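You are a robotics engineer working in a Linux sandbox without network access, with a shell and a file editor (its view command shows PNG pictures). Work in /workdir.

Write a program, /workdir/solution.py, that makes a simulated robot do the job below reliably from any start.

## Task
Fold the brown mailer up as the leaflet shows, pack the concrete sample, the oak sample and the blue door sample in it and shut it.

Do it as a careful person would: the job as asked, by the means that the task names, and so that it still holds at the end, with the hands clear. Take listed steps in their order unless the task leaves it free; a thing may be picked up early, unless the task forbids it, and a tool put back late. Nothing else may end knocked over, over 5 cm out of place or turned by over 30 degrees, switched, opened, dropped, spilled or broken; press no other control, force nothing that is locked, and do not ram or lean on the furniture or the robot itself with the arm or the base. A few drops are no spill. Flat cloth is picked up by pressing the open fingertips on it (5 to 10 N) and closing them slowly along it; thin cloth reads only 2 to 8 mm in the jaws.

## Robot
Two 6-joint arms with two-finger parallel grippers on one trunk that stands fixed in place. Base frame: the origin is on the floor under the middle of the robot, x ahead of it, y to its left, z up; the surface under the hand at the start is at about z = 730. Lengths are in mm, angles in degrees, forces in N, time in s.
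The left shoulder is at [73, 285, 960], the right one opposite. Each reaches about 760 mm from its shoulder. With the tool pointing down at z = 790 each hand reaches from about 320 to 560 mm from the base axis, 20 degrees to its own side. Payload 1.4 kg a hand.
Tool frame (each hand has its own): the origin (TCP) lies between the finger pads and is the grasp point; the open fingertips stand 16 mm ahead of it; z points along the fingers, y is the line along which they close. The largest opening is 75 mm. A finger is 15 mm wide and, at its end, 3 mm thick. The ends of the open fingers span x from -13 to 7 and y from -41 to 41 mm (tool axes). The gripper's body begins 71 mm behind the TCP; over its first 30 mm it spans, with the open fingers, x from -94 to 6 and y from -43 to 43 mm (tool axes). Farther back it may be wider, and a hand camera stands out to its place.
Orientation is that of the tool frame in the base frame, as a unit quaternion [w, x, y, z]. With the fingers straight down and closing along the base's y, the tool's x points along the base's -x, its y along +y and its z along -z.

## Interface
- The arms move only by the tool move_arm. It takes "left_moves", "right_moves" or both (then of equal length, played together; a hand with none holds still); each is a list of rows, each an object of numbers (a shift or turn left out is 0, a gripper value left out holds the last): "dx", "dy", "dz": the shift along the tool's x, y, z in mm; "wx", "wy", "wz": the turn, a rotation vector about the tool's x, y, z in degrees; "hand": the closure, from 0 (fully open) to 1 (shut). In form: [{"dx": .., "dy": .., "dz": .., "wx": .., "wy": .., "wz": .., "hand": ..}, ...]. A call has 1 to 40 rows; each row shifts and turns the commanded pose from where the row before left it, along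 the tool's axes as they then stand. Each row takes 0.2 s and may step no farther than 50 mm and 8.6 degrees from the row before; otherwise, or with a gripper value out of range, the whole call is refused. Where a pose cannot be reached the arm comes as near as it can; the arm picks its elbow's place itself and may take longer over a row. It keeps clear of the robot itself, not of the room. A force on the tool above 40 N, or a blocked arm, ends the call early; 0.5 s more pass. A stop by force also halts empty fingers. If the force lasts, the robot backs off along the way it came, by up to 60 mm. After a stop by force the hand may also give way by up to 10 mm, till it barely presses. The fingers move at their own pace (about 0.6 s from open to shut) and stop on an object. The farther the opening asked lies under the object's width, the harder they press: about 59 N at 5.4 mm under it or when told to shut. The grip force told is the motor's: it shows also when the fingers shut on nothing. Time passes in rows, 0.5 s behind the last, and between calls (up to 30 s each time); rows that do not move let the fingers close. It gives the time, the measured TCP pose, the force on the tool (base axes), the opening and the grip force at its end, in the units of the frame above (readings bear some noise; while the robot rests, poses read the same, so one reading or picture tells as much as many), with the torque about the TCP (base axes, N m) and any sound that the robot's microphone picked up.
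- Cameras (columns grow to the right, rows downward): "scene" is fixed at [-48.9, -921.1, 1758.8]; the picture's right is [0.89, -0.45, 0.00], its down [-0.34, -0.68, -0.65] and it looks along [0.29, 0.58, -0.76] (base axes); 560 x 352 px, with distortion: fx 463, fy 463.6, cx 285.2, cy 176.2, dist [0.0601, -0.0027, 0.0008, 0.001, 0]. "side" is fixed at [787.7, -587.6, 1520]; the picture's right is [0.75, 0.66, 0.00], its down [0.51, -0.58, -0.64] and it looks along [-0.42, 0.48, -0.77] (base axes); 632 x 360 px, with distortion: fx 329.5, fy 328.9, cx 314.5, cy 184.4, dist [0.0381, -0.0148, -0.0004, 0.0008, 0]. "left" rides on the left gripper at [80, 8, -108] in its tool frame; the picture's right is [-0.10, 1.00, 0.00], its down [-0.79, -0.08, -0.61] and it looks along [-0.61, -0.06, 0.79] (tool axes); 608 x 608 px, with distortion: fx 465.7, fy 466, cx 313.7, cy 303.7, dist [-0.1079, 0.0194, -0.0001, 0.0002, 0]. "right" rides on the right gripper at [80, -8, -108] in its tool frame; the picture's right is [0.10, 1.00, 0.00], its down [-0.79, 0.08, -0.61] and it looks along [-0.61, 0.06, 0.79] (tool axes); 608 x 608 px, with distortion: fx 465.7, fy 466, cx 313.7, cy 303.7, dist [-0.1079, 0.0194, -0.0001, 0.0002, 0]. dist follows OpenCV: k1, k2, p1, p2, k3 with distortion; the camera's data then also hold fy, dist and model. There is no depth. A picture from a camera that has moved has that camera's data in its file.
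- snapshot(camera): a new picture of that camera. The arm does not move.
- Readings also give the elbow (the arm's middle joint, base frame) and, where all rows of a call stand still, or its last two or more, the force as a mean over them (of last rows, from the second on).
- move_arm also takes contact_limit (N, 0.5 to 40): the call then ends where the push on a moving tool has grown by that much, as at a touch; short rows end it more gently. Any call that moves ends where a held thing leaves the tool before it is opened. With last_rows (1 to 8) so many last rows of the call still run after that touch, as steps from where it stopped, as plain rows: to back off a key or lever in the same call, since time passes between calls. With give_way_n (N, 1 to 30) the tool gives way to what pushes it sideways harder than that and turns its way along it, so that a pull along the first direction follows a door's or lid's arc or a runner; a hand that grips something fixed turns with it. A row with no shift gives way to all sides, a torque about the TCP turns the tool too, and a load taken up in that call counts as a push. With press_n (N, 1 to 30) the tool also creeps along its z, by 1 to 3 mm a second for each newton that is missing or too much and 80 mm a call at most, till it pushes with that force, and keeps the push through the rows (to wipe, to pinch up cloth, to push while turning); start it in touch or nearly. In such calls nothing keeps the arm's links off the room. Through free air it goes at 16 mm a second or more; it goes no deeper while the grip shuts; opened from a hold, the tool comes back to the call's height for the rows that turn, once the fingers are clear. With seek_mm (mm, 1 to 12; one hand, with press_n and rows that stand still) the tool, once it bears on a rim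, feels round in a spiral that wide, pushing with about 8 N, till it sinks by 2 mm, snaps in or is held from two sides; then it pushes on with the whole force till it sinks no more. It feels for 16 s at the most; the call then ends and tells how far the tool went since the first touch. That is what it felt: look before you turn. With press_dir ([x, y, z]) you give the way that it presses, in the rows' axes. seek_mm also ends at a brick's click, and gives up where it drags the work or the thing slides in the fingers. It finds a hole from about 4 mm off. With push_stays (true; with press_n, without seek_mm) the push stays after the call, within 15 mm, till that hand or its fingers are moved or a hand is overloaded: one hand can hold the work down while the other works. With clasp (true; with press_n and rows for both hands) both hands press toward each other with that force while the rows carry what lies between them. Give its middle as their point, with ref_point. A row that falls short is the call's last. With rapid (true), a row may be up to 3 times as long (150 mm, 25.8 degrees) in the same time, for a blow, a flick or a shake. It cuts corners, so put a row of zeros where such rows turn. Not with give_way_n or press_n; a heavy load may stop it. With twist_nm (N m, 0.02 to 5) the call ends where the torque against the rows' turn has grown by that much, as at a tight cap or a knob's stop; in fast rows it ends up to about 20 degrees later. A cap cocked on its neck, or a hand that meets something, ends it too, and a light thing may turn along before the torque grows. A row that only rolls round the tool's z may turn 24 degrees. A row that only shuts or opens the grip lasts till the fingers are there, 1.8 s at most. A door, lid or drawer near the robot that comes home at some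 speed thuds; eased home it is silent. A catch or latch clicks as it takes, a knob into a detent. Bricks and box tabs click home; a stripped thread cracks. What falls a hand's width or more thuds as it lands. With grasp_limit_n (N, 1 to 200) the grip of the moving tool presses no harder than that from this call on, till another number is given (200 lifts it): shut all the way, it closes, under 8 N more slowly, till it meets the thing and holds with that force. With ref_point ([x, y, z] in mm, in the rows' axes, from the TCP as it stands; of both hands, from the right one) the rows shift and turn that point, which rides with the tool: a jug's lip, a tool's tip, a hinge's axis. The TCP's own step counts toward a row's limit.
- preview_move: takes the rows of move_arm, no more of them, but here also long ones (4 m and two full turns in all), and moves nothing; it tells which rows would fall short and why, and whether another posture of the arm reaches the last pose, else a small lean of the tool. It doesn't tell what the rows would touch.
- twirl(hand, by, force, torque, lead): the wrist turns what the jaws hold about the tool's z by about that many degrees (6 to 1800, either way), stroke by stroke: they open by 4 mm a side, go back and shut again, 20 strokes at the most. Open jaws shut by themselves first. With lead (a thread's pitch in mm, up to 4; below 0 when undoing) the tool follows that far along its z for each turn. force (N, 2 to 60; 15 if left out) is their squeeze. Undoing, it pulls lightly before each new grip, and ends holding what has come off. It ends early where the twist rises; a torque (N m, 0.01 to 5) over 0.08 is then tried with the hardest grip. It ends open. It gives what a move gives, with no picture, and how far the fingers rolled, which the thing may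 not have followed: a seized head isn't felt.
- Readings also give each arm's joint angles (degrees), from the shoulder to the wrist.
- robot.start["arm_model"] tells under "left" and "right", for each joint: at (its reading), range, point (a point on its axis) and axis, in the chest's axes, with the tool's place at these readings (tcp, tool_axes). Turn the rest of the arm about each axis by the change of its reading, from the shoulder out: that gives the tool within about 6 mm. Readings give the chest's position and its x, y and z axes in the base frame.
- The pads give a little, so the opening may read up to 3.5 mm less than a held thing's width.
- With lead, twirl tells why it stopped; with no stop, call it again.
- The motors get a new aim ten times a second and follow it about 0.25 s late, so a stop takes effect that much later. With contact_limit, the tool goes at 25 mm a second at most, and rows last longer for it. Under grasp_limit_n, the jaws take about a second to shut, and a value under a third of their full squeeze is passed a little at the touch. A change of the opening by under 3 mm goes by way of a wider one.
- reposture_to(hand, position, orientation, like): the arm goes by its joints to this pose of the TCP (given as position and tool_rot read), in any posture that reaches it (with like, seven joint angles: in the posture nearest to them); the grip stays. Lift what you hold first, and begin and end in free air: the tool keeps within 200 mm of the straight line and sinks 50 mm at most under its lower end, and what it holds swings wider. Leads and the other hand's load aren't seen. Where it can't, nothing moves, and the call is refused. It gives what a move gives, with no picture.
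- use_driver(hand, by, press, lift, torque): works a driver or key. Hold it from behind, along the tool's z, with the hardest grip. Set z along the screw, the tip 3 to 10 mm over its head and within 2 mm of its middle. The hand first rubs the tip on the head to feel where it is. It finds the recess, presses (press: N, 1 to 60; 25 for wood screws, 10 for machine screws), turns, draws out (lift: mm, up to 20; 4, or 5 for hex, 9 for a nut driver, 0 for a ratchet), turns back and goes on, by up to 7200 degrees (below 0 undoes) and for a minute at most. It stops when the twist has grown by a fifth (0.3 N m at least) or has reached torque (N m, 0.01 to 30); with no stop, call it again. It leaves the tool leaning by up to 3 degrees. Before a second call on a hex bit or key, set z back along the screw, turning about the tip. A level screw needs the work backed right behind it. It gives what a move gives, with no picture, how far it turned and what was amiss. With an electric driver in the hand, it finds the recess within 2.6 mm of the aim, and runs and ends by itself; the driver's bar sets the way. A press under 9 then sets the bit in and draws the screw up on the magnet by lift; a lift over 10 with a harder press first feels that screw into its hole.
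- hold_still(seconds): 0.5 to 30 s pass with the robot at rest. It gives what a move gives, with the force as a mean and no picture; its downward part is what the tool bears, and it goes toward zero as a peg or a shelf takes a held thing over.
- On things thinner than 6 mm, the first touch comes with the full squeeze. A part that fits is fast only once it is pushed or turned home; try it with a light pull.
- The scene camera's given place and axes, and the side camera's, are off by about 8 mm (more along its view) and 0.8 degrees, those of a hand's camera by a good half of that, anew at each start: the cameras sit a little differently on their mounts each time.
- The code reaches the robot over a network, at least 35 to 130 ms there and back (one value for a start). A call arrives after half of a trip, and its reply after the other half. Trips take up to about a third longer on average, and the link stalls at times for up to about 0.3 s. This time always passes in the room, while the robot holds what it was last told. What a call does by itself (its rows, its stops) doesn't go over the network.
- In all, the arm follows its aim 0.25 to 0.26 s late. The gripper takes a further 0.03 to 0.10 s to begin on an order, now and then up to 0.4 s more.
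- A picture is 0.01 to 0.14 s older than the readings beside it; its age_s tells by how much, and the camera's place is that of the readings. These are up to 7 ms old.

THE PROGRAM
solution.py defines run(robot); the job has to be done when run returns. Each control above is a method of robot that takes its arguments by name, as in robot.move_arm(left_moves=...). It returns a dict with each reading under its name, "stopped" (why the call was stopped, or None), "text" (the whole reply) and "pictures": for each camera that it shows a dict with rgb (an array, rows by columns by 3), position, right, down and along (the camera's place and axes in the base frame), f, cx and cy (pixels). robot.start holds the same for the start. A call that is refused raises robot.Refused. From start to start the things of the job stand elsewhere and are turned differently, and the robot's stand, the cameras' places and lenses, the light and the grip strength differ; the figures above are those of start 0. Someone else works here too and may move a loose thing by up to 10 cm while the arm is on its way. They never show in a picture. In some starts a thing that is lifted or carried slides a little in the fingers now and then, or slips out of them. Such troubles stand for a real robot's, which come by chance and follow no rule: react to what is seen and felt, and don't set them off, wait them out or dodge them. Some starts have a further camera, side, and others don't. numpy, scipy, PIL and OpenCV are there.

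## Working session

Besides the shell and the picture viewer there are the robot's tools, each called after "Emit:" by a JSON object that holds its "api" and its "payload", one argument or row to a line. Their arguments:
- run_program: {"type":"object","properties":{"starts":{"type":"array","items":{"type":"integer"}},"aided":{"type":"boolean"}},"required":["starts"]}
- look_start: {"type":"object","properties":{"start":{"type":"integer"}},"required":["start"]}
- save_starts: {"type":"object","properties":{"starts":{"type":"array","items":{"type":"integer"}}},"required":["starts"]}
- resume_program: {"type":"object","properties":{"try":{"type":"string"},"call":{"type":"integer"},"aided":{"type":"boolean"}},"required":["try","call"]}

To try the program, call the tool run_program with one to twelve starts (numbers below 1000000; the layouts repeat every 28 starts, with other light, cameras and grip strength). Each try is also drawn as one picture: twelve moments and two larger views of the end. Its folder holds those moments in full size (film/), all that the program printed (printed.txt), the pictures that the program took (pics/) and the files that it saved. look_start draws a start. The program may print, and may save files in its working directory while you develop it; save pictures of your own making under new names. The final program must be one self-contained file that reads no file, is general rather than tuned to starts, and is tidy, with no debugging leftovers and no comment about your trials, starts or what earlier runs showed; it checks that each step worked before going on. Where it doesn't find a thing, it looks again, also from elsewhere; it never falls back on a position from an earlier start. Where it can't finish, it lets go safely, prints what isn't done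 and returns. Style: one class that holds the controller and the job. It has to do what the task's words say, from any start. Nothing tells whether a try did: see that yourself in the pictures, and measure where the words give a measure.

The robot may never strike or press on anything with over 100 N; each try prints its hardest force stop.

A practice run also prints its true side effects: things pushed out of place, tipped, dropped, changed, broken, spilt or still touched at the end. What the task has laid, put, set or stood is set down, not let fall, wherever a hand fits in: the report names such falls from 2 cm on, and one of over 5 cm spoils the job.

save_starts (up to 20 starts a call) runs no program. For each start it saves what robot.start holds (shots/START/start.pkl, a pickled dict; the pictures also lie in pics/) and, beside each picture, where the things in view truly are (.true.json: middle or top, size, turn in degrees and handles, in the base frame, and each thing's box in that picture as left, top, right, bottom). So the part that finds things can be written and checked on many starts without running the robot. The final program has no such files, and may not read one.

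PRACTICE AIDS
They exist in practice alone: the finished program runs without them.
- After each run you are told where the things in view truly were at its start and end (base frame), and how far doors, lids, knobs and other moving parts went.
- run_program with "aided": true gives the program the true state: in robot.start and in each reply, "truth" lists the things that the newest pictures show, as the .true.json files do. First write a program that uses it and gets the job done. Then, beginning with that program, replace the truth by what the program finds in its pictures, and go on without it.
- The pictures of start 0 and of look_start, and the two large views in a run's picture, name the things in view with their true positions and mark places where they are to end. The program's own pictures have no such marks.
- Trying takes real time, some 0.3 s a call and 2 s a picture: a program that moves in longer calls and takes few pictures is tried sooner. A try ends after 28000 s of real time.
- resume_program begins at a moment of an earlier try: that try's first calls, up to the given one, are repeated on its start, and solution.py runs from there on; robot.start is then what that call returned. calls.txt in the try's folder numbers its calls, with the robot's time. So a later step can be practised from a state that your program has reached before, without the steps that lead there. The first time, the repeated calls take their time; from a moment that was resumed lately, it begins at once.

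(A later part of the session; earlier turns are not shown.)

Emit:
{"api": "run_program", "payload": {
  "starts": [29,30,31,34,35,36,37,39],
  "aided": true
}}

```text
start 29: the program ran to its end; ended at 1193 s after 618 calls; force stops 0; side effects: none; picture: runs/067_start29/film.png
truly, at the start (base frame, mm): brown mailer middle [300.0, -241.0, 731.0], turned -83.0 degrees; concrete sample middle [301.0, 103.0, 738.0], turned 117.0 degrees; brown mailer inside top [304.0, -241.0, 733.0], turned -83.0 degrees; oak sample middle [421.0, 29.0, 738.0], turned 101.0 degrees; blue door sample middle [414.0, 224.0, 738.0], turned 171.0 degrees; brown mailer back wall middle [398.0, -229.0, 731.0], turned to 0.0 degrees (shut 90.0, open 0.0); brown mailer front wall middle [203.0, -253.0, 731.0], turned to -0.0 degrees (shut 90.0, open 0.0); brown mailer left inner wall middle [274.0, -24.0, 731.0], turned to 0.0 degrees (shut 90.0, open 0.0); brown mailer left outer wall middle [283.0, -102.0, 731.0], turned to 0.0 degrees (shut 90.0, open 0.0); brown mailer left back ear middle [381.0, -103.0, 731.0], turned to 0.0 degrees (shut 90.0, open 0.0); brown mailer right outer wall middle [318.0, -380.0, 731.0], turned to 0.0 degrees (shut 90.0, open 0.0); brown mailer right back ear middle [412.0, -356.0, 731.0], turned to 0.0 degrees (shut 90.0, open 0.0); brown mailer left wall top middle [278.0, -63.0, 731.0], turned to 0.0 degrees (shut 90.0, open 0.0); brown mailer left front ear middle [189.0, -126.0, 731.0], turned to 0.0 degrees (shut 90.0, open 0.0); brown mailer lid middle [493.0, -217.0, 731.0], turned to 0.0 degrees (shut 90.0, open 0.0); brown mailer right front ear middle [220.0, -380.0, 731.0], turned to 0.0 degrees (shut 90.0, open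 0.0)
truly, at the end (base frame, mm): brown mailer middle [388.0, -43.0, 731.0], turned -91.0 degrees; concrete sample middle [382.0, -100.0, 741.0], turned 90.0 degrees; brown mailer inside top [392.0, -43.0, 733.0], turned -91.0 degrees; oak sample middle [387.0, 11.0, 741.0], turned 81.0 degrees; blue door sample middle [386.0, -47.0, 741.0], turned 90.0 degrees; brown mailer left wall top middle [390.0, 57.0, 805.0], turned to 82.5 degrees (shut 90.0, open 0.0); brown mailer left front ear middle [354.0, 58.0, 768.0], turned to 89.5 degrees (shut 90.0, open 0.0); brown mailer left lid wing middle [391.0, 49.0, 775.0], turned to 89.2 degrees (shut 90.0, open 0.0); brown mailer right wall top middle [385.0, -143.0, 805.0], turned to 84.2 degrees (shut 90.0, open 0.0); brown mailer left outer wall middle [390.0, 61.0, 768.0], turned to 89.7 degrees (shut 90.0, open 0.0); brown mailer left inner wall middle [390.0, 53.0, 769.0], turned to 96.8 degrees (shut 90.0, open 0.0); brown mailer lid middle [388.0, -43.0, 802.0], turned to 91.3 degrees (shut 90.0, open 0.0); brown mailer left back ear middle [423.0, 56.0, 766.0], turned to 89.6 degrees (shut 90.0, open 0.0); brown mailer front wall middle [324.0, -41.0, 768.0], turned to 86.5 degrees (shut 90.0, open 0.0); brown mailer right front ear middle [349.0, -142.0, 768.0], turned to 89.5 degrees (shut 90.0, open 0.0); brown mailer tuck flap middle [329.0, -41.0, 767.0], turned to 88.2 degrees (shut 90.0, open 0.0)
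truly, parts that move: brown mailer back wall turns from 90 (shut) to 0 (open) degrees: 0 at the start, -0.1 to 91.1 on the way, 90.9 at the end; brown mailer front wall turns from 90 (shut) to 0 (open) degrees: -0 at the start, -0 to 146.8 on the way, 86.5 at the end; brown mailer left inner wall turns from 90 (shut) to 0 (open) degrees: 0 at the start, -0.1 to 111.3 on the way, 96.8 at the end; brown mailer left outer wall turns from 90 (shut) to 0 (open) degrees: 0 at the start, -0.1 to 90.3 on the way, 89.7 at the end; brown mailer left back ear turns from 90 (shut) to 0 (open) degrees: 0 at the start, -3.8 to 153.9 on the way, 89.6 at the end; brown mailer right outer wall turns from 90 (shut) to 0 (open) degrees: 0 at the start, -0.1 to 90.4 on the way, 89.7 at the end; brown mailer right back ear turns from 90 (shut) to 0 (open) degrees: 0 at the start, -1.2 to 156.8 on the way, 89.6 at the end; brown mailer left wall top turns from 90 (shut) to 0 (open) degrees: 0 at the start, -0.9 to 98.6 on the way, 82.5 at the end
The mailer is folded, packed and shut.
t1192 {'Li': 97, 'Lt': 82, 'Lo': 90, 'Lbe': 90, 'Lw': 89, 'Lfe': 90, 'Ro': 90, 'Rfe': 90, 'front': 86, 'Rt': 84, 'Rbe': 90, 'back': 91, 'Ri': 95, 'lid': 91, 'tuck': 88, 'Rw': 92}

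start 30: the program ran to its end; ended at 1141 s after 602 calls; force stops 0; side effects: none; picture: runs/067_start30/film.png
truly, at the start (base frame, mm): brown mailer middle [371.0, -163.0, 731.0], turned -134.0 degrees; concrete sample middle [338.0, 134.0, 738.0], turned -70.0 degrees; brown mailer inside top [374.0, -166.0, 733.0], turned -134.0 degrees; oak sample middle [457.0, 250.0, 738.0], turned 119.0 degrees; blue door sample middle [453.0, 146.0, 738.0], turned -57.0 degrees; swivel spout middle [459.0, 437.0, 842.0], turned 50.0 degrees; soap pump middle [340.0, 475.0, 778.0], turned -90.0 degrees; soap pump flange middle [270.0, 475.0, 760.0], turned -90.0 degrees; brown mailer front wall middle [300.0, -95.0, 731.0], turned to 0.0 degrees (shut 90.0, open 0.0); brown mailer left front ear middle [390.0, -4.0, 731.0], turned to -0.0 degrees (shut 90.0, open 0.0); spout bush middle [250.0, 375.0, 747.0], turned -90.0 degrees; spout trim ring middle [320.0, 375.0, 736.0], turned -90.0 degrees; brown mailer right front ear middle [213.0, -188.0, 731.0], turned to -0.0 degrees (shut 90.0, open 0.0); brown mailer left outer wall middle [468.0, -62.0, 731.0], turned to 0.0 degrees (shut 90.0, open 0.0); soap nozzle middle [411.0, 361.0, 742.0], turned 80.0 degrees; brown mailer right outer wall middle [274.0, -264.0, 731.0], turned to -0.0 degrees (shut 90.0, open 0.0)
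truly, at the end (base frame, mm): brown mailer middle [396.0, -46.0, 731.0], turned -90.0 degrees; concrete sample middle [390.0, -100.0, 741.0], turned -87.0 degrees; brown mailer inside top [400.0, -46.0, 733.0], turned -90.0 degrees; oak sample middle [391.0, 10.0, 741.0], turned 86.0 degrees; blue door sample middle [391.0, -44.0, 741.0], turned -90.0 degrees; brown mailer left wall top middle [396.0, 54.0, 805.0], turned to 82.4 degrees (shut 90.0, open 0.0); brown mailer left front ear middle [360.0, 54.0, 768.0], turned to 89.5 degrees (shut 90.0, open 0.0); brown mailer right wall top middle [396.0, -146.0, 805.0], turned to 83.4 degrees (shut 90.0, open 0.0); brown mailer left lid wing middle [397.0, 46.0, 775.0], turned to 90.6 degrees (shut 90.0, open 0.0); brown mailer left outer wall middle [396.0, 58.0, 768.0], turned to 89.7 degrees (shut 90.0, open 0.0); brown mailer left inner wall middle [396.0, 50.0, 769.0], turned to 97.0 degrees (shut 90.0, open 0.0); brown mailer lid middle [396.0, -46.0, 802.0], turned to 91.2 degrees (shut 90.0, open 0.0); brown mailer right front ear middle [360.0, -146.0, 768.0], turned to 89.5 degrees (shut 90.0, open 0.0); brown mailer left back ear middle [429.0, 54.0, 766.0], turned to 89.6 degrees (shut 90.0, open 0.0); brown mailer right outer wall middle [396.0, -150.0, 768.0], turned to 89.7 degrees (shut 90.0, open 0.0); brown mailer right lid wing middle [397.0, -138.0, 775.0], turned to 91.0 degrees (shut 90.0, open 0.0)
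truly, parts that move: brown mailer front wall turns from 90 (shut) to 0 (open) degrees: 0 at the start, 0 to 144.4 on the way, 86.7 at the end; brown mailer left front ear turns from 90 (shut) to 0 (open) degrees: -0 at the start, -21.5 to 149.2 on the way, 89.5 at the end; brown mailer right front ear turns from 90 (shut) to 0 (open) degrees: -0 at the start, -21.5 to 151.9 on the way, 89.5 at the end; brown mailer left outer wall turns from 90 (shut) to 0 (open) degrees: 0 at the start, -0.1 to 90.3 on the way, 89.7 at the end; brown mailer right outer wall turns from 90 (shut) to 0 (open) degrees: -0 at the start, -0.1 to 90.3 on the way, 89.7 at the end; brown mailer right wall top turns from 90 (shut) to 0 (open) degrees: 0 at the start, -0.1 to 98.5 on the way, 83.4 at the end; brown mailer right inner wall turns from 90 (shut) to 0 (open) degrees: 0 at the start, 0 to 109.8 on the way, 96.1 at the end; brown mailer right back ear turns from 90 (shut) to 0 (open) degrees: 0 at the start, -1.3 to 152.1 on the way, 89.6 at the end
The mailer is folded, packed and shut.
t1140 {'Rt': 83, 'Ro': 90, 'Ri': 96, 'Rbe': 90, 'Rfe': 90, 'Rw': 91, 'back': 91, 'Lfe': 90, 'front': 87, 'Lo': 90, 'Lt': 82, 'Li': 97, 'Lbe': 90, 'lid': 91, 'Lw': 91, 'tuck': 88}

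start 31: the program ran to its end; ended at 1167 s after 591 calls; force stops 0; side effects: none; picture: runs/067_start31/film.png
truly, at the start (base frame, mm): brown mailer middle [388.0, -143.0, 731.0], turned -88.0 degrees; concrete sample middle [453.0, 296.0, 738.0], turned 178.0 degrees; brown mailer inside top [392.0, -142.0, 733.0], turned -88.0 degrees; oak sample middle [617.0, 293.0, 738.0], turned -176.0 degrees; blue door sample middle [530.0, 110.0, 738.0], turned -57.0 degrees; soap pump flange middle [370.0, 525.0, 760.0], turned -90.0 degrees; soap pump middle [440.0, 525.0, 778.0], turned -90.0 degrees; spout bush middle [350.0, 425.0, 747.0], turned -90.0 degrees; brown mailer front wall middle [290.0, -145.0, 731.0], turned to 0.0 degrees (shut 90.0, open 0.0); brown mailer left front ear middle [287.0, -18.0, 731.0], turned to -0.0 degrees (shut 90.0, open 0.0); brown mailer left outer wall middle [383.0, -3.0, 731.0], turned to 0.0 degrees (shut 90.0, open 0.0); swivel spout middle [559.0, 487.0, 842.0], turned 50.0 degrees; spout trim ring middle [420.0, 425.0, 736.0], turned -90.0 degrees; brown mailer left wall top middle [382.0, 37.0, 731.0], turned to 0.0 degrees (shut 90.0, open 0.0); brown mailer back wall middle [486.0, -140.0, 731.0], turned to -0.0 degrees (shut 90.0, open 0.0); brown mailer left inner wall middle [381.0, 77.0, 731.0], turned to 0.0 degrees (shut 90.0, open 0.0)
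truly, at the end (base frame, mm): brown mailer middle [401.0, -42.0, 731.0], turned -90.0 degrees; brown mailer inside top [405.0, -42.0, 733.0], turned -90.0 degrees; oak sample middle [399.0, 11.0, 741.0], turned 86.0 degrees; blue door sample middle [398.0, -47.0, 741.0], turned -91.0 degrees; brown mailer left wall top middle [401.0, 58.0, 805.0], turned to 82.1 degrees (shut 90.0, open 0.0); brown mailer left front ear middle [365.0, 58.0, 768.0], turned to 89.5 degrees (shut 90.0, open 0.0); brown mailer right wall top middle [401.0, -142.0, 805.0], turned to 84.9 degrees (shut 90.0, open 0.0); brown mailer left lid wing middle [402.0, 50.0, 775.0], turned to 90.6 degrees (shut 90.0, open 0.0); brown mailer left outer wall middle [401.0, 61.0, 768.0], turned to 89.7 degrees (shut 90.0, open 0.0); brown mailer left inner wall middle [401.0, 54.0, 769.0], turned to 97.3 degrees (shut 90.0, open 0.0); brown mailer lid middle [401.0, -42.0, 802.0], turned to 91.2 degrees (shut 90.0, open 0.0); brown mailer right front ear middle [365.0, -142.0, 768.0], turned to 89.5 degrees (shut 90.0, open 0.0); brown mailer left back ear middle [434.0, 58.0, 766.0], turned to 89.6 degrees (shut 90.0, open 0.0); brown mailer front wall middle [337.0, -42.0, 768.0], turned to 86.3 degrees (shut 90.0, open 0.0); brown mailer tuck flap middle [342.0, -42.0, 767.0], turned to 88.4 degrees (shut 90.0, open 0.0); brown mailer right outer wall middle [401.0, -146.0, 768.0], turned to 89.6 degrees (shut 90.0, open 0.0)
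truly, parts that move: brown mailer front wall turns from 90 (shut) to 0 (open) degrees: 0 at the start, -0.1 to 147.3 on the way, 86.3 at the end; brown mailer left front ear turns from 90 (shut) to 0 (open) degrees: -0 at the start, -27.9 to 148.9 on the way, 89.5 at the end; brown mailer left outer wall turns from 90 (shut) to 0 (open) degrees: 0 at the start, -0.1 to 90.3 on the way, 89.7 at the end; brown mailer left wall top turns from 90 (shut) to 0 (open) degrees: 0 at the start, -0.8 to 99.3 on the way, 82.1 at the end; brown mailer back wall turns from 90 (shut) to 0 (open) degrees: -0 at the start, -0 to 91.1 on the way, 91 at the end; brown mailer left inner wall turns from 90 (shut) to 0 (open) degrees: 0 at the start, 0 to 111.6 on the way, 97.3 at the end; brown mailer right front ear turns from 90 (shut) to 0 (open) degrees: -0 at the start, -27.9 to 153.1 on the way, 89.5 at the end; brown mailer right wall top turns from 90 (shut) to 0 (open) degrees: 0 at the start, 0 to 99 on the way, 84.9 at the end
The mailer is folded, packed and shut.
t1166 {'Rfe': 90, 'Rt': 85, 'Ro': 90, 'Ri': 94, 'front': 86, 'Rbe': 90, 'Li': 97, 'Lt': 82, 'Lfe': 90, 'Lo': 90, 'Lbe': 90, 'back': 91, 'Lw': 91, 'lid': 91, 'Rw': 92, 'tuck': 88}

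start 34: the program ran to its end; ended at 1214 s after 636 calls; force stops 0; side effects: none; picture: runs/067_start34/film.png
truly, at the start (base frame, mm): brown mailer middle [425.0, -40.0, 731.0], turned -154.0 degrees; concrete sample middle [386.0, 170.0, 738.0], turned -98.0 degrees; brown mailer inside top [426.0, -44.0, 733.0], turned -154.0 degrees; oak sample middle [492.0, 190.0, 738.0], turned -113.0 degrees; blue door sample middle [433.0, 324.0, 738.0], turned -47.0 degrees; brown mailer right front ear middle [267.0, -9.0, 731.0], turned to -0.0 degrees (shut 90.0, open 0.0); brown mailer right outer wall middle [299.0, -102.0, 731.0], turned to -0.0 degrees (shut 90.0, open 0.0); brown mailer right wall top middle [263.0, -119.0, 731.0], turned to 0.0 degrees (shut 90.0, open 0.0); brown mailer right inner wall middle [228.0, -136.0, 731.0], turned to 0.0 degrees (shut 90.0, open 0.0); brown mailer front wall middle [382.0, 48.0, 731.0], turned to 0.0 degrees (shut 90.0, open 0.0); brown mailer right back ear middle [352.0, -183.0, 731.0], turned to 0.0 degrees (shut 90.0, open 0.0); swivel spout middle [459.0, 487.0, 842.0], turned 50.0 degrees; brown mailer back wall middle [468.0, -128.0, 731.0], turned to -0.0 degrees (shut 90.0, open 0.0); spout bush middle [250.0, 425.0, 747.0], turned -90.0 degrees; soap nozzle middle [411.0, 411.0, 742.0], turned 80.0 degrees; spout trim ring middle [320.0, 425.0, 736.0], turned -90.0 degrees
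truly, at the end (base frame, mm): brown mailer middle [391.0, -38.0, 731.0], turned -91.0 degrees; concrete sample middle [387.0, -92.0, 741.0], turned -88.0 degrees; brown mailer inside top [395.0, -38.0, 733.0], turned -91.0 degrees; oak sample middle [392.0, 27.0, 741.0], turned -94.0 degrees; blue door sample middle [386.0, -32.0, 741.0], turned -93.0 degrees; brown mailer left wall top middle [393.0, 62.0, 805.0], turned to 81.6 degrees (shut 90.0, open 0.0); brown mailer left front ear middle [357.0, 62.0, 769.0], turned to 89.5 degrees (shut 90.0, open 0.0); brown mailer left lid wing middle [394.0, 54.0, 775.0], turned to 89.2 degrees (shut 90.0, open 0.0); brown mailer left outer wall middle [393.0, 65.0, 768.0], turned to 89.7 degrees (shut 90.0, open 0.0); brown mailer left inner wall middle [393.0, 58.0, 770.0], turned to 97.8 degrees (shut 90.0, open 0.0); brown mailer right wall top middle [390.0, -139.0, 805.0], turned to 82.8 degrees (shut 90.0, open 0.0); brown mailer lid middle [392.0, -38.0, 802.0], turned to 91.2 degrees (shut 90.0, open 0.0); brown mailer left back ear middle [426.0, 61.0, 766.0], turned to 89.6 degrees (shut 90.0, open 0.0); brown mailer front wall middle [327.0, -37.0, 768.0], turned to 86.0 degrees (shut 90.0, open 0.0); brown mailer tuck flap middle [332.0, -37.0, 767.0], turned to 88.4 degrees (shut 90.0, open 0.0); brown mailer right front ear middle [353.0, -138.0, 769.0], turned to 89.5 degrees (shut 90.0, open 0.0)
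truly, parts that move: brown mailer right front ear turns from 90 (shut) to 0 (open) degrees: -0 at the start, -18.4 to 150.7 on the way, 89.5 at the end; brown mailer right outer wall turns from 90 (shut) to 0 (open) degrees: -0 at the start, -0.1 to 90.3 on the way, 89.6 at the end; brown mailer right wall top turns from 90 (shut) to 0 (open) degrees: 0 at the start, -0.1 to 94.6 on the way, 82.8 at the end; brown mailer right inner wall turns from 90 (shut) to 0 (open) degrees: 0 at the start, 0 to 111.4 on the way, 96.6 at the end; brown mailer front wall turns from 90 (shut) to 0 (open) degrees: 0 at the start, 0 to 143.2 on the way, 86 at the end; brown mailer right back ear turns from 90 (shut) to 0 (open) degrees: 0 at the start, -1.2 to 154 on the way, 89.6 at the end; brown mailer back wall turns from 90 (shut) to 0 (open) degrees: -0 at the start, -0 to 91.1 on the way, 91 at the end; brown mailer left front ear turns from 90 (shut) to 0 (open) degrees: -0 at the start, -18.4 to 152.1 on the way, 89.5 at the end
The mailer is folded, packed and shut.
t1213 {'Rfe': 90, 'Ro': 90, 'Rt': 83, 'Ri': 97, 'front': 86, 'Rbe': 90, 'back': 91, 'Lfe': 90, 'Rw': 92, 'Lo': 90, 'lid': 91, 'Lt': 82, 'Lbe': 90, 'Li': 98, 'tuck': 88, 'Lw': 89}

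start 35: the program ran to its end; ended at 1094 s after 577 calls; force stops 0; side effects: none; picture: runs/067_start35/film.png
truly, at the start (base frame, mm): brown mailer middle [437.0, -193.0, 731.0], turned -83.0 degrees; concrete sample middle [428.0, 236.0, 738.0], turned 26.0 degrees; brown mailer inside top [441.0, -193.0, 733.0], turned -83.0 degrees; oak sample middle [634.0, 52.0, 738.0], turned 16.0 degrees; blue door sample middle [624.0, 214.0, 738.0], turned -116.0 degrees; soap pump flange middle [420.0, 475.0, 760.0], turned -90.0 degrees; brown mailer front wall middle [340.0, -205.0, 731.0], turned to 0.0 degrees (shut 90.0, open 0.0); soap pump middle [490.0, 475.0, 778.0], turned -90.0 degrees; brown mailer left front ear middle [326.0, -79.0, 731.0], turned to -0.0 degrees (shut 90.0, open 0.0); spout bush middle [400.0, 375.0, 747.0], turned -90.0 degrees; brown mailer right front ear middle [357.0, -332.0, 731.0], turned to -0.0 degrees (shut 90.0, open 0.0); brown mailer left outer wall middle [420.0, -54.0, 731.0], turned to 0.0 degrees (shut 90.0, open 0.0); brown mailer right outer wall middle [454.0, -332.0, 731.0], turned to -0.0 degrees (shut 90.0, open 0.0); spout trim ring middle [470.0, 375.0, 736.0], turned -90.0 degrees; swivel spout middle [609.0, 437.0, 842.0], turned 50.0 degrees; brown mailer back wall middle [535.0, -181.0, 731.0], turned to -0.0 degrees (shut 90.0, open 0.0)
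truly, at the end (base frame, mm): brown mailer middle [393.0, -44.0, 731.0], turned -90.0 degrees; concrete sample middle [389.0, -103.0, 741.0], turned 94.0 degrees; brown mailer inside top [397.0, -44.0, 733.0], turned -90.0 degrees; oak sample middle [388.0, 8.0, 741.0], turned 86.0 degrees; blue door sample middle [387.0, -50.0, 741.0], turned -89.0 degrees; brown mailer left wall top middle [393.0, 56.0, 805.0], turned to 82.1 degrees (shut 90.0, open 0.0); brown mailer left front ear middle [357.0, 56.0, 768.0], turned to 89.5 degrees (shut 90.0, open 0.0); brown mailer right wall top middle [393.0, -144.0, 805.0], turned to 83.2 degrees (shut 90.0, open 0.0); brown mailer left lid wing middle [394.0, 48.0, 775.0], turned to 89.8 degrees (shut 90.0, open 0.0); brown mailer left outer wall middle [393.0, 60.0, 768.0], turned to 89.7 degrees (shut 90.0, open 0.0); brown mailer left inner wall middle [393.0, 52.0, 769.0], turned to 97.3 degrees (shut 90.0, open 0.0); brown mailer right front ear middle [356.0, -144.0, 768.0], turned to 89.5 degrees (shut 90.0, open 0.0); brown mailer lid middle [393.0, -44.0, 802.0], turned to 91.2 degrees (shut 90.0, open 0.0); brown mailer left back ear middle [426.0, 56.0, 766.0], turned to 89.6 degrees (shut 90.0, open 0.0); brown mailer right outer wall middle [393.0, -147.0, 768.0], turned to 89.7 degrees (shut 90.0, open 0.0); brown mailer right lid wing middle [394.0, -135.0, 775.0], turned to 90.9 degrees (shut 90.0, open 0.0)
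truly, parts that move: brown mailer front wall turns from 90 (shut) to 0 (open) degrees: 0 at the start, -0.1 to 146.5 on the way, 86.1 at the end; brown mailer left front ear turns from 90 (shut) to 0 (open) degrees: -0 at the start, -27.6 to 152.3 on the way, 89.5 at the end; brown mailer right front ear turns from 90 (shut) to 0 (open) degrees: -0 at the start, -27.6 to 151.6 on the way, 89.5 at the end; brown mailer left outer wall turns from 90 (shut) to 0 (open) degrees: 0 at the start, -0.2 to 90.3 on the way, 89.7 at the end; brown mailer right outer wall turns from 90 (shut) to 0 (open) degrees: -0 at the start, -1.3 to 90.3 on the way, 89.7 at the end; brown mailer back wall turns from 90 (shut) to 0 (open) degrees: -0 at the start, -4.9 to 91.1 on the way, 91 at the end; brown mailer right wall top turns from 90 (shut) to 0 (open) degrees: 0 at the start, -0.1 to 99 on the way, 83.2 at the end; brown mailer right inner wall turns from 90 (shut) to 0 (open) degrees: 0 at the start, 0 to 111.7 on the way, 96.2 at the end
The mailer is folded, packed and shut.
t1094 {'Rfe': 90, 'front': 86, 'Ro': 90, 'Rt': 83, 'Ri': 96, 'Li': 97, 'Lt': 82, 'Lfe': 90, 'Lo': 90, 'Rbe': 90, 'Lbe': 90, 'back': 91, 'Lw': 90, 'lid': 91, 'Rw': 91, 'tuck': 88}

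start 36: the program ran to its end; ended at 1097 s after 577 calls; force stops 0; side effects: none; picture: runs/067_start36/film.png
truly, at the start (base frame, mm): brown mailer middle [473.0, -187.0, 731.0], turned -122.0 degrees; concrete sample middle [351.0, 5.0, 738.0], turned 77.0 degrees; brown mailer inside top [476.0, -189.0, 733.0], turned -122.0 degrees; oak sample middle [605.0, 169.0, 738.0], turned -105.0 degrees; blue door sample middle [443.0, 97.0, 738.0], turned 97.0 degrees; soap pump flange middle [370.0, 425.0, 760.0], turned -90.0 degrees; soap pump middle [440.0, 425.0, 778.0], turned -90.0 degrees; brown mailer front wall middle [390.0, -136.0, 731.0], turned to 0.0 degrees (shut 90.0, open 0.0); brown mailer right front ear middle [324.0, -245.0, 731.0], turned to -0.0 degrees (shut 90.0, open 0.0); spout bush middle [350.0, 325.0, 747.0], turned -90.0 degrees; swivel spout middle [559.0, 387.0, 842.0], turned 50.0 degrees; brown mailer right outer wall middle [400.0, -306.0, 731.0], turned to -0.0 degrees (shut 90.0, open 0.0); spout trim ring middle [420.0, 325.0, 736.0], turned -90.0 degrees; brown mailer left front ear middle [457.0, -27.0, 731.0], turned to -0.0 degrees (shut 90.0, open 0.0); brown mailer right wall top middle [379.0, -340.0, 731.0], turned to 0.0 degrees (shut 90.0, open 0.0); brown mailer right inner wall middle [358.0, -373.0, 731.0], turned to 0.0 degrees (shut 90.0, open 0.0)
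truly, at the end (base frame, mm): brown mailer middle [391.0, -41.0, 731.0], turned -90.0 degrees; concrete sample middle [382.0, -101.0, 741.0], turned 90.0 degrees; brown mailer inside top [395.0, -41.0, 733.0], turned -90.0 degrees; oak sample middle [386.0, 12.0, 741.0], turned -95.0 degrees; blue door sample middle [385.0, -44.0, 741.0], turned 89.0 degrees; brown mailer left wall top middle [392.0, 59.0, 805.0], turned to 81.8 degrees (shut 90.0, open 0.0); brown mailer left front ear middle [356.0, 59.0, 768.0], turned to 89.5 degrees (shut 90.0, open 0.0); brown mailer left lid wing middle [393.0, 51.0, 775.0], turned to 90.1 degrees (shut 90.0, open 0.0); brown mailer right wall top middle [391.0, -141.0, 805.0], turned to 84.9 degrees (shut 90.0, open 0.0); brown mailer left outer wall middle [392.0, 63.0, 768.0], turned to 89.7 degrees (shut 90.0, open 0.0); brown mailer left inner wall middle [392.0, 56.0, 770.0], turned to 97.6 degrees (shut 90.0, open 0.0); brown mailer lid middle [392.0, -41.0, 802.0], turned to 91.2 degrees (shut 90.0, open 0.0); brown mailer left back ear middle [425.0, 59.0, 766.0], turned to 89.6 degrees (shut 90.0, open 0.0); brown mailer right front ear middle [355.0, -141.0, 768.0], turned to 89.5 degrees (shut 90.0, open 0.0); brown mailer front wall middle [328.0, -41.0, 768.0], turned to 86.6 degrees (shut 90.0, open 0.0); brown mailer tuck flap middle [332.0, -41.0, 767.0], turned to 88.4 degrees (shut 90.0, open 0.0)
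truly, parts that move: brown mailer front wall turns from 90 (shut) to 0 (open) degrees: 0 at the start, 0 to 146.5 on the way, 86.6 at the end; brown mailer right front ear turns from 90 (shut) to 0 (open) degrees: -0 at the start, -27.4 to 152.8 on the way, 89.5 at the end; brown mailer right outer wall turns from 90 (shut) to 0 (open) degrees: -0 at the start, -0.4 to 90.3 on the way, 89.6 at the end; brown mailer left front ear turns from 90 (shut) to 0 (open) degrees: -0 at the start, -27.4 to 152.1 on the way, 89.5 at the end; brown mailer right wall top turns from 90 (shut) to 0 (open) degrees: 0 at the start, 0 to 99.1 on the way, 84.9 at the end; brown mailer right inner wall turns from 90 (shut) to 0 (open) degrees: 0 at the start, 0 to 109.8 on the way, 94.5 at the end; brown mailer left outer wall turns from 90 (shut) to 0 (open) degrees: 0 at the start, -0.1 to 90.3 on the way, 89.7 at the end; brown mailer back wall turns from 90 (shut) to 0 (open) degrees: -0 at the start, -0 to 91.1 on the way, 91 at the end
The mailer is folded, packed and shut.
t1097 {'front': 87, 'Rfe': 90, 'Ro': 90, 'Lfe': 90, 'Rt': 85, 'Ri': 94, 'Lo': 90, 'back': 91, 'Rbe': 90, 'Lt': 82, 'Li': 98, 'Lbe': 90, 'Lw': 90, 'Rw': 89, 'lid': 91, 'tuck': 88}

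start 37: the program ran to its end; ended at 1143 s after 616 calls; force stops 1, the hardest at 40 N; side effects: none; picture: runs/067_start37/film.png
truly, at the start (base frame, mm): brown mailer middle [453.0, -313.0, 731.0], turned -128.0 degrees; concrete sample middle [411.0, 184.0, 738.0], turned -113.0 degrees; brown mailer inside top [456.0, -316.0, 733.0], turned -128.0 degrees; oak sample middle [325.0, 15.0, 738.0], turned -16.0 degrees; blue door sample middle [622.0, 63.0, 738.0], turned -163.0 degrees; brown mailer front wall middle [376.0, -253.0, 731.0], turned to 0.0 degrees (shut 90.0, open 0.0); brown mailer right front ear middle [298.0, -354.0, 731.0], turned to -0.0 degrees (shut 90.0, open 0.0); spout bush middle [300.0, 325.0, 747.0], turned -90.0 degrees; brown mailer left front ear middle [456.0, -153.0, 731.0], turned to -0.0 degrees (shut 90.0, open 0.0); spout trim ring middle [370.0, 325.0, 736.0], turned -90.0 degrees; soap nozzle middle [461.0, 311.0, 742.0], turned 80.0 degrees; brown mailer right outer wall middle [366.0, -423.0, 731.0], turned to 0.0 degrees (shut 90.0, open 0.0); brown mailer right wall top middle [342.0, -455.0, 731.0], turned to 0.0 degrees (shut 90.0, open 0.0); brown mailer left outer wall middle [540.0, -203.0, 731.0], turned to 0.0 degrees (shut 90.0, open 0.0); brown mailer right inner wall middle [317.0, -485.0, 731.0], turned to 0.0 degrees (shut 90.0, open 0.0); swivel spout middle [509.0, 387.0, 842.0], turned 50.0 degrees
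truly, at the end (base frame, mm): brown mailer middle [386.0, -37.0, 731.0], turned -90.0 degrees; concrete sample middle [380.0, -71.0, 741.0], turned -91.0 degrees; brown mailer inside top [390.0, -37.0, 733.0], turned -90.0 degrees; oak sample middle [323.0, 226.0, 738.0], turned 73.0 degrees; blue door sample middle [539.0, 194.0, 738.0], turned -103.0 degrees; brown mailer tuck flap middle [456.0, -38.0, 956.0], turned to 14.0 degrees (shut 90.0, open 0.0); brown mailer left lid wing middle [457.0, 82.0, 864.0], turned to 0.1 degrees (shut 90.0, open 0.0); brown mailer left wall top middle [386.0, 63.0, 805.0], turned to 81.9 degrees (shut 90.0, open 0.0); brown mailer right lid wing middle [456.0, -157.0, 864.0], turned to 0.1 degrees (shut 90.0, open 0.0); brown mailer left front ear middle [351.0, 63.0, 768.0], turned to 89.5 degrees (shut 90.0, open 0.0); brown mailer lid middle [457.0, -38.0, 864.0], turned to -1.4 degrees (shut 90.0, open 0.0); brown mailer left outer wall middle [386.0, 66.0, 768.0], turned to 89.6 degrees (shut 90.0, open 0.0); brown mailer left inner wall middle [386.0, 59.0, 769.0], turned to 97.5 degrees (shut 90.0, open 0.0); brown mailer right wall top middle [385.0, -138.0, 805.0], turned to 84.1 degrees (shut 90.0, open 0.0); brown mailer left back ear middle [422.0, 63.0, 768.0], turned to 89.5 degrees (shut 90.0, open 0.0); brown mailer front wall middle [322.0, -37.0, 768.0], turned to 86.7 degrees (shut 90.0, open 0.0)
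truly, parts that move: brown mailer front wall turns from 90 (shut) to 0 (open) degrees: 0 at the start, 0 to 146 on the way, 86.7 at the end; brown mailer right front ear turns from 90 (shut) to 0 (open) degrees: -0 at the start, -26 to 153.9 on the way, 89.5 at the end; brown mailer left front ear turns from 90 (shut) to 0 (open) degrees: -0 at the start, -26 to 152.2 on the way, 89.5 at the end; brown mailer right outer wall turns from 90 (shut) to 0 (open) degrees: 0 at the start, -0.1 to 90.3 on the way, 89.6 at the end; brown mailer right wall top turns from 90 (shut) to 0 (open) degrees: 0 at the start, -0.2 to 98.8 on the way, 84.1 at the end; brown mailer left outer wall turns from 90 (shut) to 0 (open) degrees: 0 at the start, -0.2 to 90.3 on the way, 89.6 at the end; brown mailer right inner wall turns from 90 (shut) to 0 (open) degrees: 0 at the start, -0.1 to 110.9 on the way, 95.3 at the end; brown mailer left wall top turns from 90 (shut) to 0 (open) degrees: 0 at the start, -0.9 to 99.3 on the way, 81.9 at the end
While I tried to move the samples out of the blank's way: the fingers missed the concrete sample
While I tried to move the mailer: stopped in row 32 (right hand): the force on the tool passed its limit at 40 N (the readings are from after the stop); the commanded pose is now the measured one
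While I tried to pack the oak sample: a pose was out of reach
While I tried to pack the oak sample: a pose was out of reach
While I tried to pack the oak sample: a pose was out of reach
While I tried to pack the oak sample: a pose was out of reach
While I tried to pack the oak sample: a pose was out of reach
While I tried to pack the oak sample: a pose was out of reach
Stopped: I could not pack the oak sample. Not done: packing the samples, shutting the mailer.
t1143 {'Lfe': 90, 'Rfe': 90, 'front': 87, 'Ro': 90, 'Rt': 84, 'Ri': 95, 'Lt': 82, 'Li': 98, 'Lo': 90, 'Lbe': 90, 'back': 87, 'Rbe': 90, 'lid': -1, 'tuck': 14}

start 39: the program ran to its end; ended at 1284 s after 669 calls; force stops 1, the hardest at 40 N; side effects: none; picture: runs/067_start39/film.png
truly, at the start (base frame, mm): brown mailer middle [477.0, -145.0, 731.0], turned -116.0 degrees; concrete sample middle [398.0, 241.0, 738.0], turned -155.0 degrees; brown mailer inside top [480.0, -147.0, 733.0], turned -116.0 degrees; oak sample middle [566.0, 195.0, 738.0], turned 126.0 degrees; blue door sample middle [710.0, 123.0, 738.0], turned -139.0 degrees; brown mailer right front ear middle [334.0, -216.0, 731.0], turned to -0.0 degrees (shut 90.0, open 0.0); brown mailer front wall middle [389.0, -101.0, 731.0], turned to 0.0 degrees (shut 90.0, open 0.0); brown mailer right outer wall middle [415.0, -270.0, 731.0], turned to 0.0 degrees (shut 90.0, open 0.0); brown mailer right wall top middle [397.0, -306.0, 731.0], turned to 0.0 degrees (shut 90.0, open 0.0); brown mailer right inner wall middle [379.0, -341.0, 731.0], turned to 0.0 degrees (shut 90.0, open 0.0); brown mailer right back ear middle [507.0, -302.0, 731.0], turned to 0.0 degrees (shut 90.0, open 0.0); brown mailer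 back wall middle [565.0, -189.0, 731.0], turned to -0.0 degrees (shut 90.0, open 0.0); brown mailer left front ear middle [447.0, 12.0, 731.0], turned to -0.0 degrees (shut 90.0, open 0.0); brown mailer left outer wall middle [539.0, -20.0, 731.0], turned to 0.0 degrees (shut 90.0, open 0.0); spout bush middle [350.0, 325.0, 747.0], turned -90.0 degrees; brown mailer left back ear middle [620.0, -74.0, 731.0], turned to 0.0 degrees (shut 90.0, open 0.0)
truly, at the end (base frame, mm): brown mailer middle [391.0, -37.0, 731.0], turned -90.0 degrees; concrete sample middle [385.0, -95.0, 741.0], turned -85.0 degrees; brown mailer inside top [395.0, -37.0, 733.0], turned -90.0 degrees; oak sample middle [382.0, 32.0, 741.0], turned 90.0 degrees; blue door sample middle [387.0, -33.0, 741.0], turned -93.0 degrees; brown mailer left wall top middle [392.0, 63.0, 805.0], turned to 83.2 degrees (shut 90.0, open 0.0); brown mailer left lid wing middle [389.0, 54.0, 786.0], turned to 92.2 degrees (shut 90.0, open 0.0); brown mailer left front ear middle [356.0, 64.0, 768.0], turned to 89.5 degrees (shut 90.0, open 0.0); brown mailer left outer wall middle [392.0, 67.0, 768.0], turned to 89.7 degrees (shut 90.0, open 0.0); brown mailer left inner wall middle [392.0, 60.0, 769.0], turned to 96.2 degrees (shut 90.0, open 0.0); brown mailer lid middle [393.0, -37.0, 813.0], turned to 81.2 degrees (shut 90.0, open 0.0); brown mailer right wall top middle [390.0, -137.0, 805.0], turned to 83.9 degrees (shut 90.0, open 0.0); brown mailer tuck flap middle [332.0, -36.0, 789.0], turned to 96.2 degrees (shut 90.0, open 0.0); brown mailer left back ear middle [425.0, 63.0, 766.0], turned to 89.6 degrees (shut 90.0, open 0.0); brown mailer front wall middle [327.0, -36.0, 768.0], turned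 to 86.4 degrees (shut 90.0, open 0.0); brown mailer right lid wing middle [388.0, -128.0, 786.0], turned to 92.0 degrees (shut 90.0, open 0.0)
truly, parts that move: brown mailer right front ear turns from 90 (shut) to 0 (open) degrees: -0 at the start, -32.9 to 153.2 on the way, 89.5 at the end; brown mailer front wall turns from 90 (shut) to 0 (open) degrees: 0 at the start, 0 to 148.4 on the way, 86.4 at the end; brown mailer right outer wall turns from 90 (shut) to 0 (open) degrees: 0 at the start, -0.7 to 90.3 on the way, 89.6 at the end; brown mailer right wall top turns from 90 (shut) to 0 (open) degrees: 0 at the start, -0.1 to 98.8 on the way, 83.9 at the end; brown mailer right inner wall turns from 90 (shut) to 0 (open) degrees: 0 at the start, 0 to 109.5 on the way, 95.5 at the end; brown mailer right back ear turns from 90 (shut) to 0 (open) degrees: 0 at the start, -1.3 to 154.4 on the way, 89.6 at the end; brown mailer back wall turns from 90 (shut) to 0 (open) degrees: -0 at the start, -0.1 to 91.1 on the way, 90.6 at the end; brown mailer left front ear turns from 90 (shut) to 0 (open) degrees: -0 at the start, -32.9 to 151.7 on the way, 89.5 at the end
While I tried to move the mailer: stopped in row 30 (right hand): the force on the tool passed its limit at 40 N (the readings are from after the stop); the commanded pose is now the measured one
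While I tried to pack the oak sample: a pose was out of reach
While I tried to pack the blue sample: the sample rests on something
Stopped: I could not shut the lid. Not done: shutting the mailer.
t1284 {'Rfe': 90, 'front': 86, 'Ro': 90, 'Rt': 84, 'Ri': 96, 'Rbe': 90, 'back': 91, 'Lfe': 90, 'Lo': 90, 'Lbe': 90, 'Rw': 92, 'Lt': 83, 'Li': 96, 'Lw': 92, 'lid': 81, 'tuck': 96}
```

```bash
cd /workdir/runs; for r in 067*; do echo == $r; grep -E "inside|gap" $r/log.txt | cut -c1-170 | tail -4; grep STEP $r/log.txt | cut -d' ' -f3- | sort | uniq -c | awk '$1>1' | tr -s ' ' | tr '\n' ';'; echo; done
```

```text
== 067_start29
909 inside con[ -4.4 -33.1  11. ]/-1/0 oak[ 1.3 40.  11. ]/-1/0 blu[ 22.3 268.4   8. ]/82/0
938 inside con[ -2. -56.  11.]/1/0 oak[ 3.9 65.1 11. ]/-7/0 blu[ 0.9  3.  11. ]/-1/0
947 inside con[ -2. -56.  11.]/1/0 oak[ 3.1 54.1 11. ]/-8/0 blu[ 1.1 -3.  11. ]/1/0
1187 gap -2.981492177145242
 2 bring the lid down; 11 move the mailer;
== 067_start30
921 inside con[ -1. -34.  11.]/0/0 oak[ 0. 38. 11.]/0/0 blu[-37. 271.   8.]/-13/0
948 inside con[  1. -56.  11.]/4/0 oak[ 1. 63. 11.]/-3/0 blu[ 2.  3. 11.]/-1/0
956 inside con[  1. -53.  11.]/3/0 oak[ 1. 56. 11.]/-4/0 blu[ 2.  3. 11.]/0/0
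1135 gap -3.3534152689447865
 2 lift the front wall's edge; 10 move the mailer;
== 067_start31
941 inside con[ -2. -35.  11.]/0/0 oak[ 0. 36. 11.]/0/0 blu[-41. 252.   8.]/-17/0
967 inside con[  0. -59.  11.]/5/0 oak[ 2. 63. 11.]/-4/0 blu[-1.  1. 11.]/0/0
975 inside con[  0. -59.  11.]/5/0 oak[ 1. 52. 11.]/-4/0 blu[ 0. -6. 11.]/0/0
1161 gap -2.7127754975540483
 10 move the mailer;
== 067_start34
950 inside con[ -0.5 -31.   11. ]/0/0 oak[ 2.3 40.  11. ]/0/0 blu[ 42.6 365.8   8. ]/44/0
979 inside con[  0.9 -54.   11. ]/5/0 oak[ 4.9 64.1 11. ]/-4/0 blu[-0.1  5.  11. ]/0/0
987 inside con[  0.9 -54.   11. ]/4/0 oak[ 3.8 68.1 11. ]/-3/0 blu[-1.1  7.  11. ]/-1/0
1208 gap -2.2743201293366155
 2 bring the lid down; 2 lift the front wall's edge; 2 lift the tuck flap's edge; 10 move the mailer;
== 067_start35
876 inside con[ -2. -36.  11.]/-1/0 oak[ 0. 37. 11.]/0/0 blu[237. 258.   8.]/-26/0
904 inside con[  1. -60.  11.]/4/0 oak[ 3. 61. 11.]/-5/0 blu[-1.  0. 11.]/0/0
912 inside con[  1. -59.  11.]/4/0 oak[ 2. 52. 11.]/-4/0 blu[ 0. -7. 11.]/1/0
1089 gap -3.1728326700224443
 10 move the mailer;
== 067_start36
874 inside con[ -5. -36.  11.]/-1/0 oak[-1. 38. 11.]/0/0 blu[-39. 254.   8.]/-17/0
899 inside con[ -4. -59.  11.]/1/0 oak[ 2. 63. 11.]/-6/0 blu[-2.  1. 11.]/-1/0
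907 inside con[ -4. -59.  11.]/1/0 oak[ 1. 53. 11.]/-6/0 blu[-1. -2. 11.]/0/0
1091 gap -3.6397271102938475
 9 move the mailer;
== 067_start37
941 inside con[ -6. -34.  11.]/-1/0 oak[-63. 263.   8.]/-17/0 blu[153. 231.   8.]/-13/0
 10 move the mailer;
== 067_start39
1040 inside con[ -3.9 -58.4  11. ]/5/0 oak[-7.8 68.6 11. ]/0/0 blu[-2.3  3.9 11. ]/-2/0
1238 gap 10.4655892384975
1258 gap 9.522913180622254
1278 gap 9.880208829102571
 12 move the mailer; 3 shut the lid;
```

```bash
cd /workdir/runs; grep -E "STOP|MISS|CROWD" 067*/log.txt | cut -c1-420 | head -16; grep -B8 -A3 -m1 "STOP.*out of reach" 067_start37/log.txt | cut -c1-200
```

```text
067_start37/log.txt:227 STOP time: 226.8 left_position: [422.4, -52.0, 755.0] left_tool_rot: [0.114, 0.387, 0.913, -0.055] left_contact_force: [2.5, -2.8, 3.4] left_ft_torque: [0.05, 0.08, -0.02] left_grip_width: 0.0 left_grasp_force: 45.2 left_joint angles: [44.0, 61.2, 0.0, 63.1, 41.2, 88.8, -1.9] left_elbow: [239.2, 125.5, 1087.0] right_position: [383.3, -299.2, 747.8] right_tool_rot: [0.061, 0.005, 0.998, 0.007] 
067_start37/log.txt:947 STOP time: 946.9 left_position: [298.2, 230.9, 808.4] left_tool_rot: [0.259, 0.17, 0.95, -0.043] left_contact_force: [-1.2, 1.2, -0.3] left_ft_torque: [-0.04, 0.01, 0.01] left_grip_width: 69.4 left_grasp_force: 0.1 left_joint angles: [15.5, -6.0, 0.0, 156.9, -1.4, 88.0, -4.2] left_elbow: [53.4, 303.3, 1222.7] left hand out of reach, approached as far as the arm can: row 2 (row 2: the arm would
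067_start37/log.txt:980 STOP time: 979.8 left_position: [297.7, 231.2, 809.2] left_tool_rot: [0.26, 0.162, 0.951, -0.038] left_contact_force: [-1.6, 0.9, 0.3] left_ft_torque: [0.01, 0.0, 0.04] left_grip_width: 69.1 left_grasp_force: 0.0 left_joint angles: [16.0, -6.4, 0.0, 156.9, -1.0, 89.0, -3.0] left_elbow: [50.3, 302.4, 1224.4] left hand out of reach, approached as far as the arm can: row 2 (row 2: the arm would m
067_start37/log.txt:1013 STOP time: 1012.9 left_position: [297.6, 230.9, 809.0] left_tool_rot: [0.259, 0.167, 0.95, -0.04] left_contact_force: [-1.8, 0.7, 0.4] left_ft_torque: [0.0, -0.01, -0.04] left_grip_width: 68.8 left_grasp_force: 0.0 left_joint angles: [15.8, -6.3, 0.0, 156.8, -0.9, 88.5, -3.7] left_elbow: [51.8, 300.0, 1221.3] left hand out of reach, approached as far as the arm can: row 2 (row 2: the arm woul
067_start37/log.txt:1046 STOP time: 1045.6 left_position: [298.0, 229.4, 809.2] left_tool_rot: [0.26, 0.151, 0.953, -0.035] left_contact_force: [-0.3, -0.1, -0.5] left_ft_torque: [0.01, -0.01, 0.03] left_grip_width: 69.2 left_grasp_force: 0.1 left_joint angles: [16.8, -6.1, 0.0, 156.7, -1.0, 90.1, -1.2] left_elbow: [51.2, 303.0, 1221.8] left hand out of reach, approached as far as the arm can: row 2 (row 2: the arm w
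067_start37/log.txt:1078 STOP time: 1078.1 left_position: [298.0, 229.5, 809.1] left_tool_rot: [0.259, 0.151, 0.953, -0.037] left_contact_force: [1.4, -1.1, -1.1] left_ft_torque: [-0.01, 0.03, 0.04] left_grip_width: 69.1 left_grasp_force: 0.0 left_joint angles: [16.6, -6.1, 0.0, 156.6, -0.9, 89.8, -1.3] left_elbow: [53.3, 303.8, 1219.9] left hand out of reach, approached as far as the arm can: row 2 (row 2: the arm w
067_start37/log.txt:1111 STOP time: 1110.8 left_position: [297.5, 230.6, 808.7] left_tool_rot: [0.262, 0.154, 0.952, -0.038] left_contact_force: [-1.1, 0.9, 1.3] left_ft_torque: [-0.02, 0.01, -0.01] left_grip_width: 69.0 left_grasp_force: 0.0 left_joint angles: [16.3, -6.4, 0.0, 157.2, -1.5, 89.5, -1.9] left_elbow: [50.2, 302.6, 1223.0] left hand out of reach, approached as far as the arm can: row 2 (row 2: the arm w
067_start37/log.txt:1138 MISS left [ 277.  340. 1057.] 6.8 [  1. -20. 101.  86.  91. -99.]
067_start37/log.txt:1138 MISS left [ 273.  340. 1086.] 20.0 [  1. -23.  99.  86.  92. -99.]
067_start39/log.txt:160 STOP time: 160.4 left_position: [380.8, -71.8, 755.9] left_tool_rot: [0.087, 0.375, 0.921, -0.063] left_contact_force: [-0.2, -1.1, 1.8] left_ft_torque: [0.07, 0.04, -0.04] left_grip_width: 0.0 left_grasp_force: 40.4 left_joint angles: [48.1, 60.0, 0.0, 65.3, 42.5, 87.9, 4.0] left_elbow: [226.6, 114.6, 1091.2] right_position: [379.4, -257.9, 748.2] right_tool_rot: [0.037, -0.046, 0.998, 0.021]
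067_start39/log.txt:889 STOP time: 889.2 left_position: [110.5, -108.7, 1246.5] left_tool_rot: [0.269, 0.087, 0.882, -0.377] left_contact_force: [1.0, 0.9, -2.3] left_ft_torque: [-0.04, -0.02, 0.02] left_grip_width: 69.5 left_grasp_force: 0.0 left_joint angles: [86.1, 9.7, 0.0, 45.1, 72.8, 111.1, 64.4] left_elbow: [62.6, 234.6, 1218.9] left hand out of reach, approached as far as the arm can: row 14 (row 14: the arm 
935    pack_one>transfer l(1 -35 120) e(-2 1 -1) F(-3 4 -2) w48  
937    transfer>set_sample_down l(1 -35 21) e(-2 1 0) F(0 -0 -1) w48  
938    transfer>set_sample_down l(1 -35 9) e(-2 1 -0) F(-2 3 4) w48  
939    transfer>set_sample_down l(3 -36 10) e(-0 -0 1) F(2 -3 -1) w52  
941    pack_one l(3 -36 118) e(-0 -0 -1) F(-0 1 -2) w52  
941 inside con[ -6. -34.  11.]/-1/0 oak[-63. 263.   8.]/-17/0 blu[153. 231.   8.]/-13/0
946    transfer>close_look>fly l(-104 273 86) e(0 -1 1) F(0 -0 1) w69  
946 close oak [323.  223.  162.8] 0,-3/-0 0.89
947 STOP time: 946.9 left_position: [298.2, 230.9, 808.4] left_tool_rot: [0.259, 0.17, 0.95, -0.043] left_contact_force: [-1.2, 1.2, -0.3] left_ft_torque: [-0.04, 0.01, 0.01] left_grip_width: 69.4 lef
948    pack_one>transfer l(-86 268 60) e(-0 0 -0) F(-0 -0 0) w69  
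948    pack>despite_trouble l(-86 268 60) e(-0 0 -0) F(-1 1 1) w69  
950    pack>despite_trouble l(-85 267 159) e(-0 -1 -0) F(2 -1 -1) w69  
```

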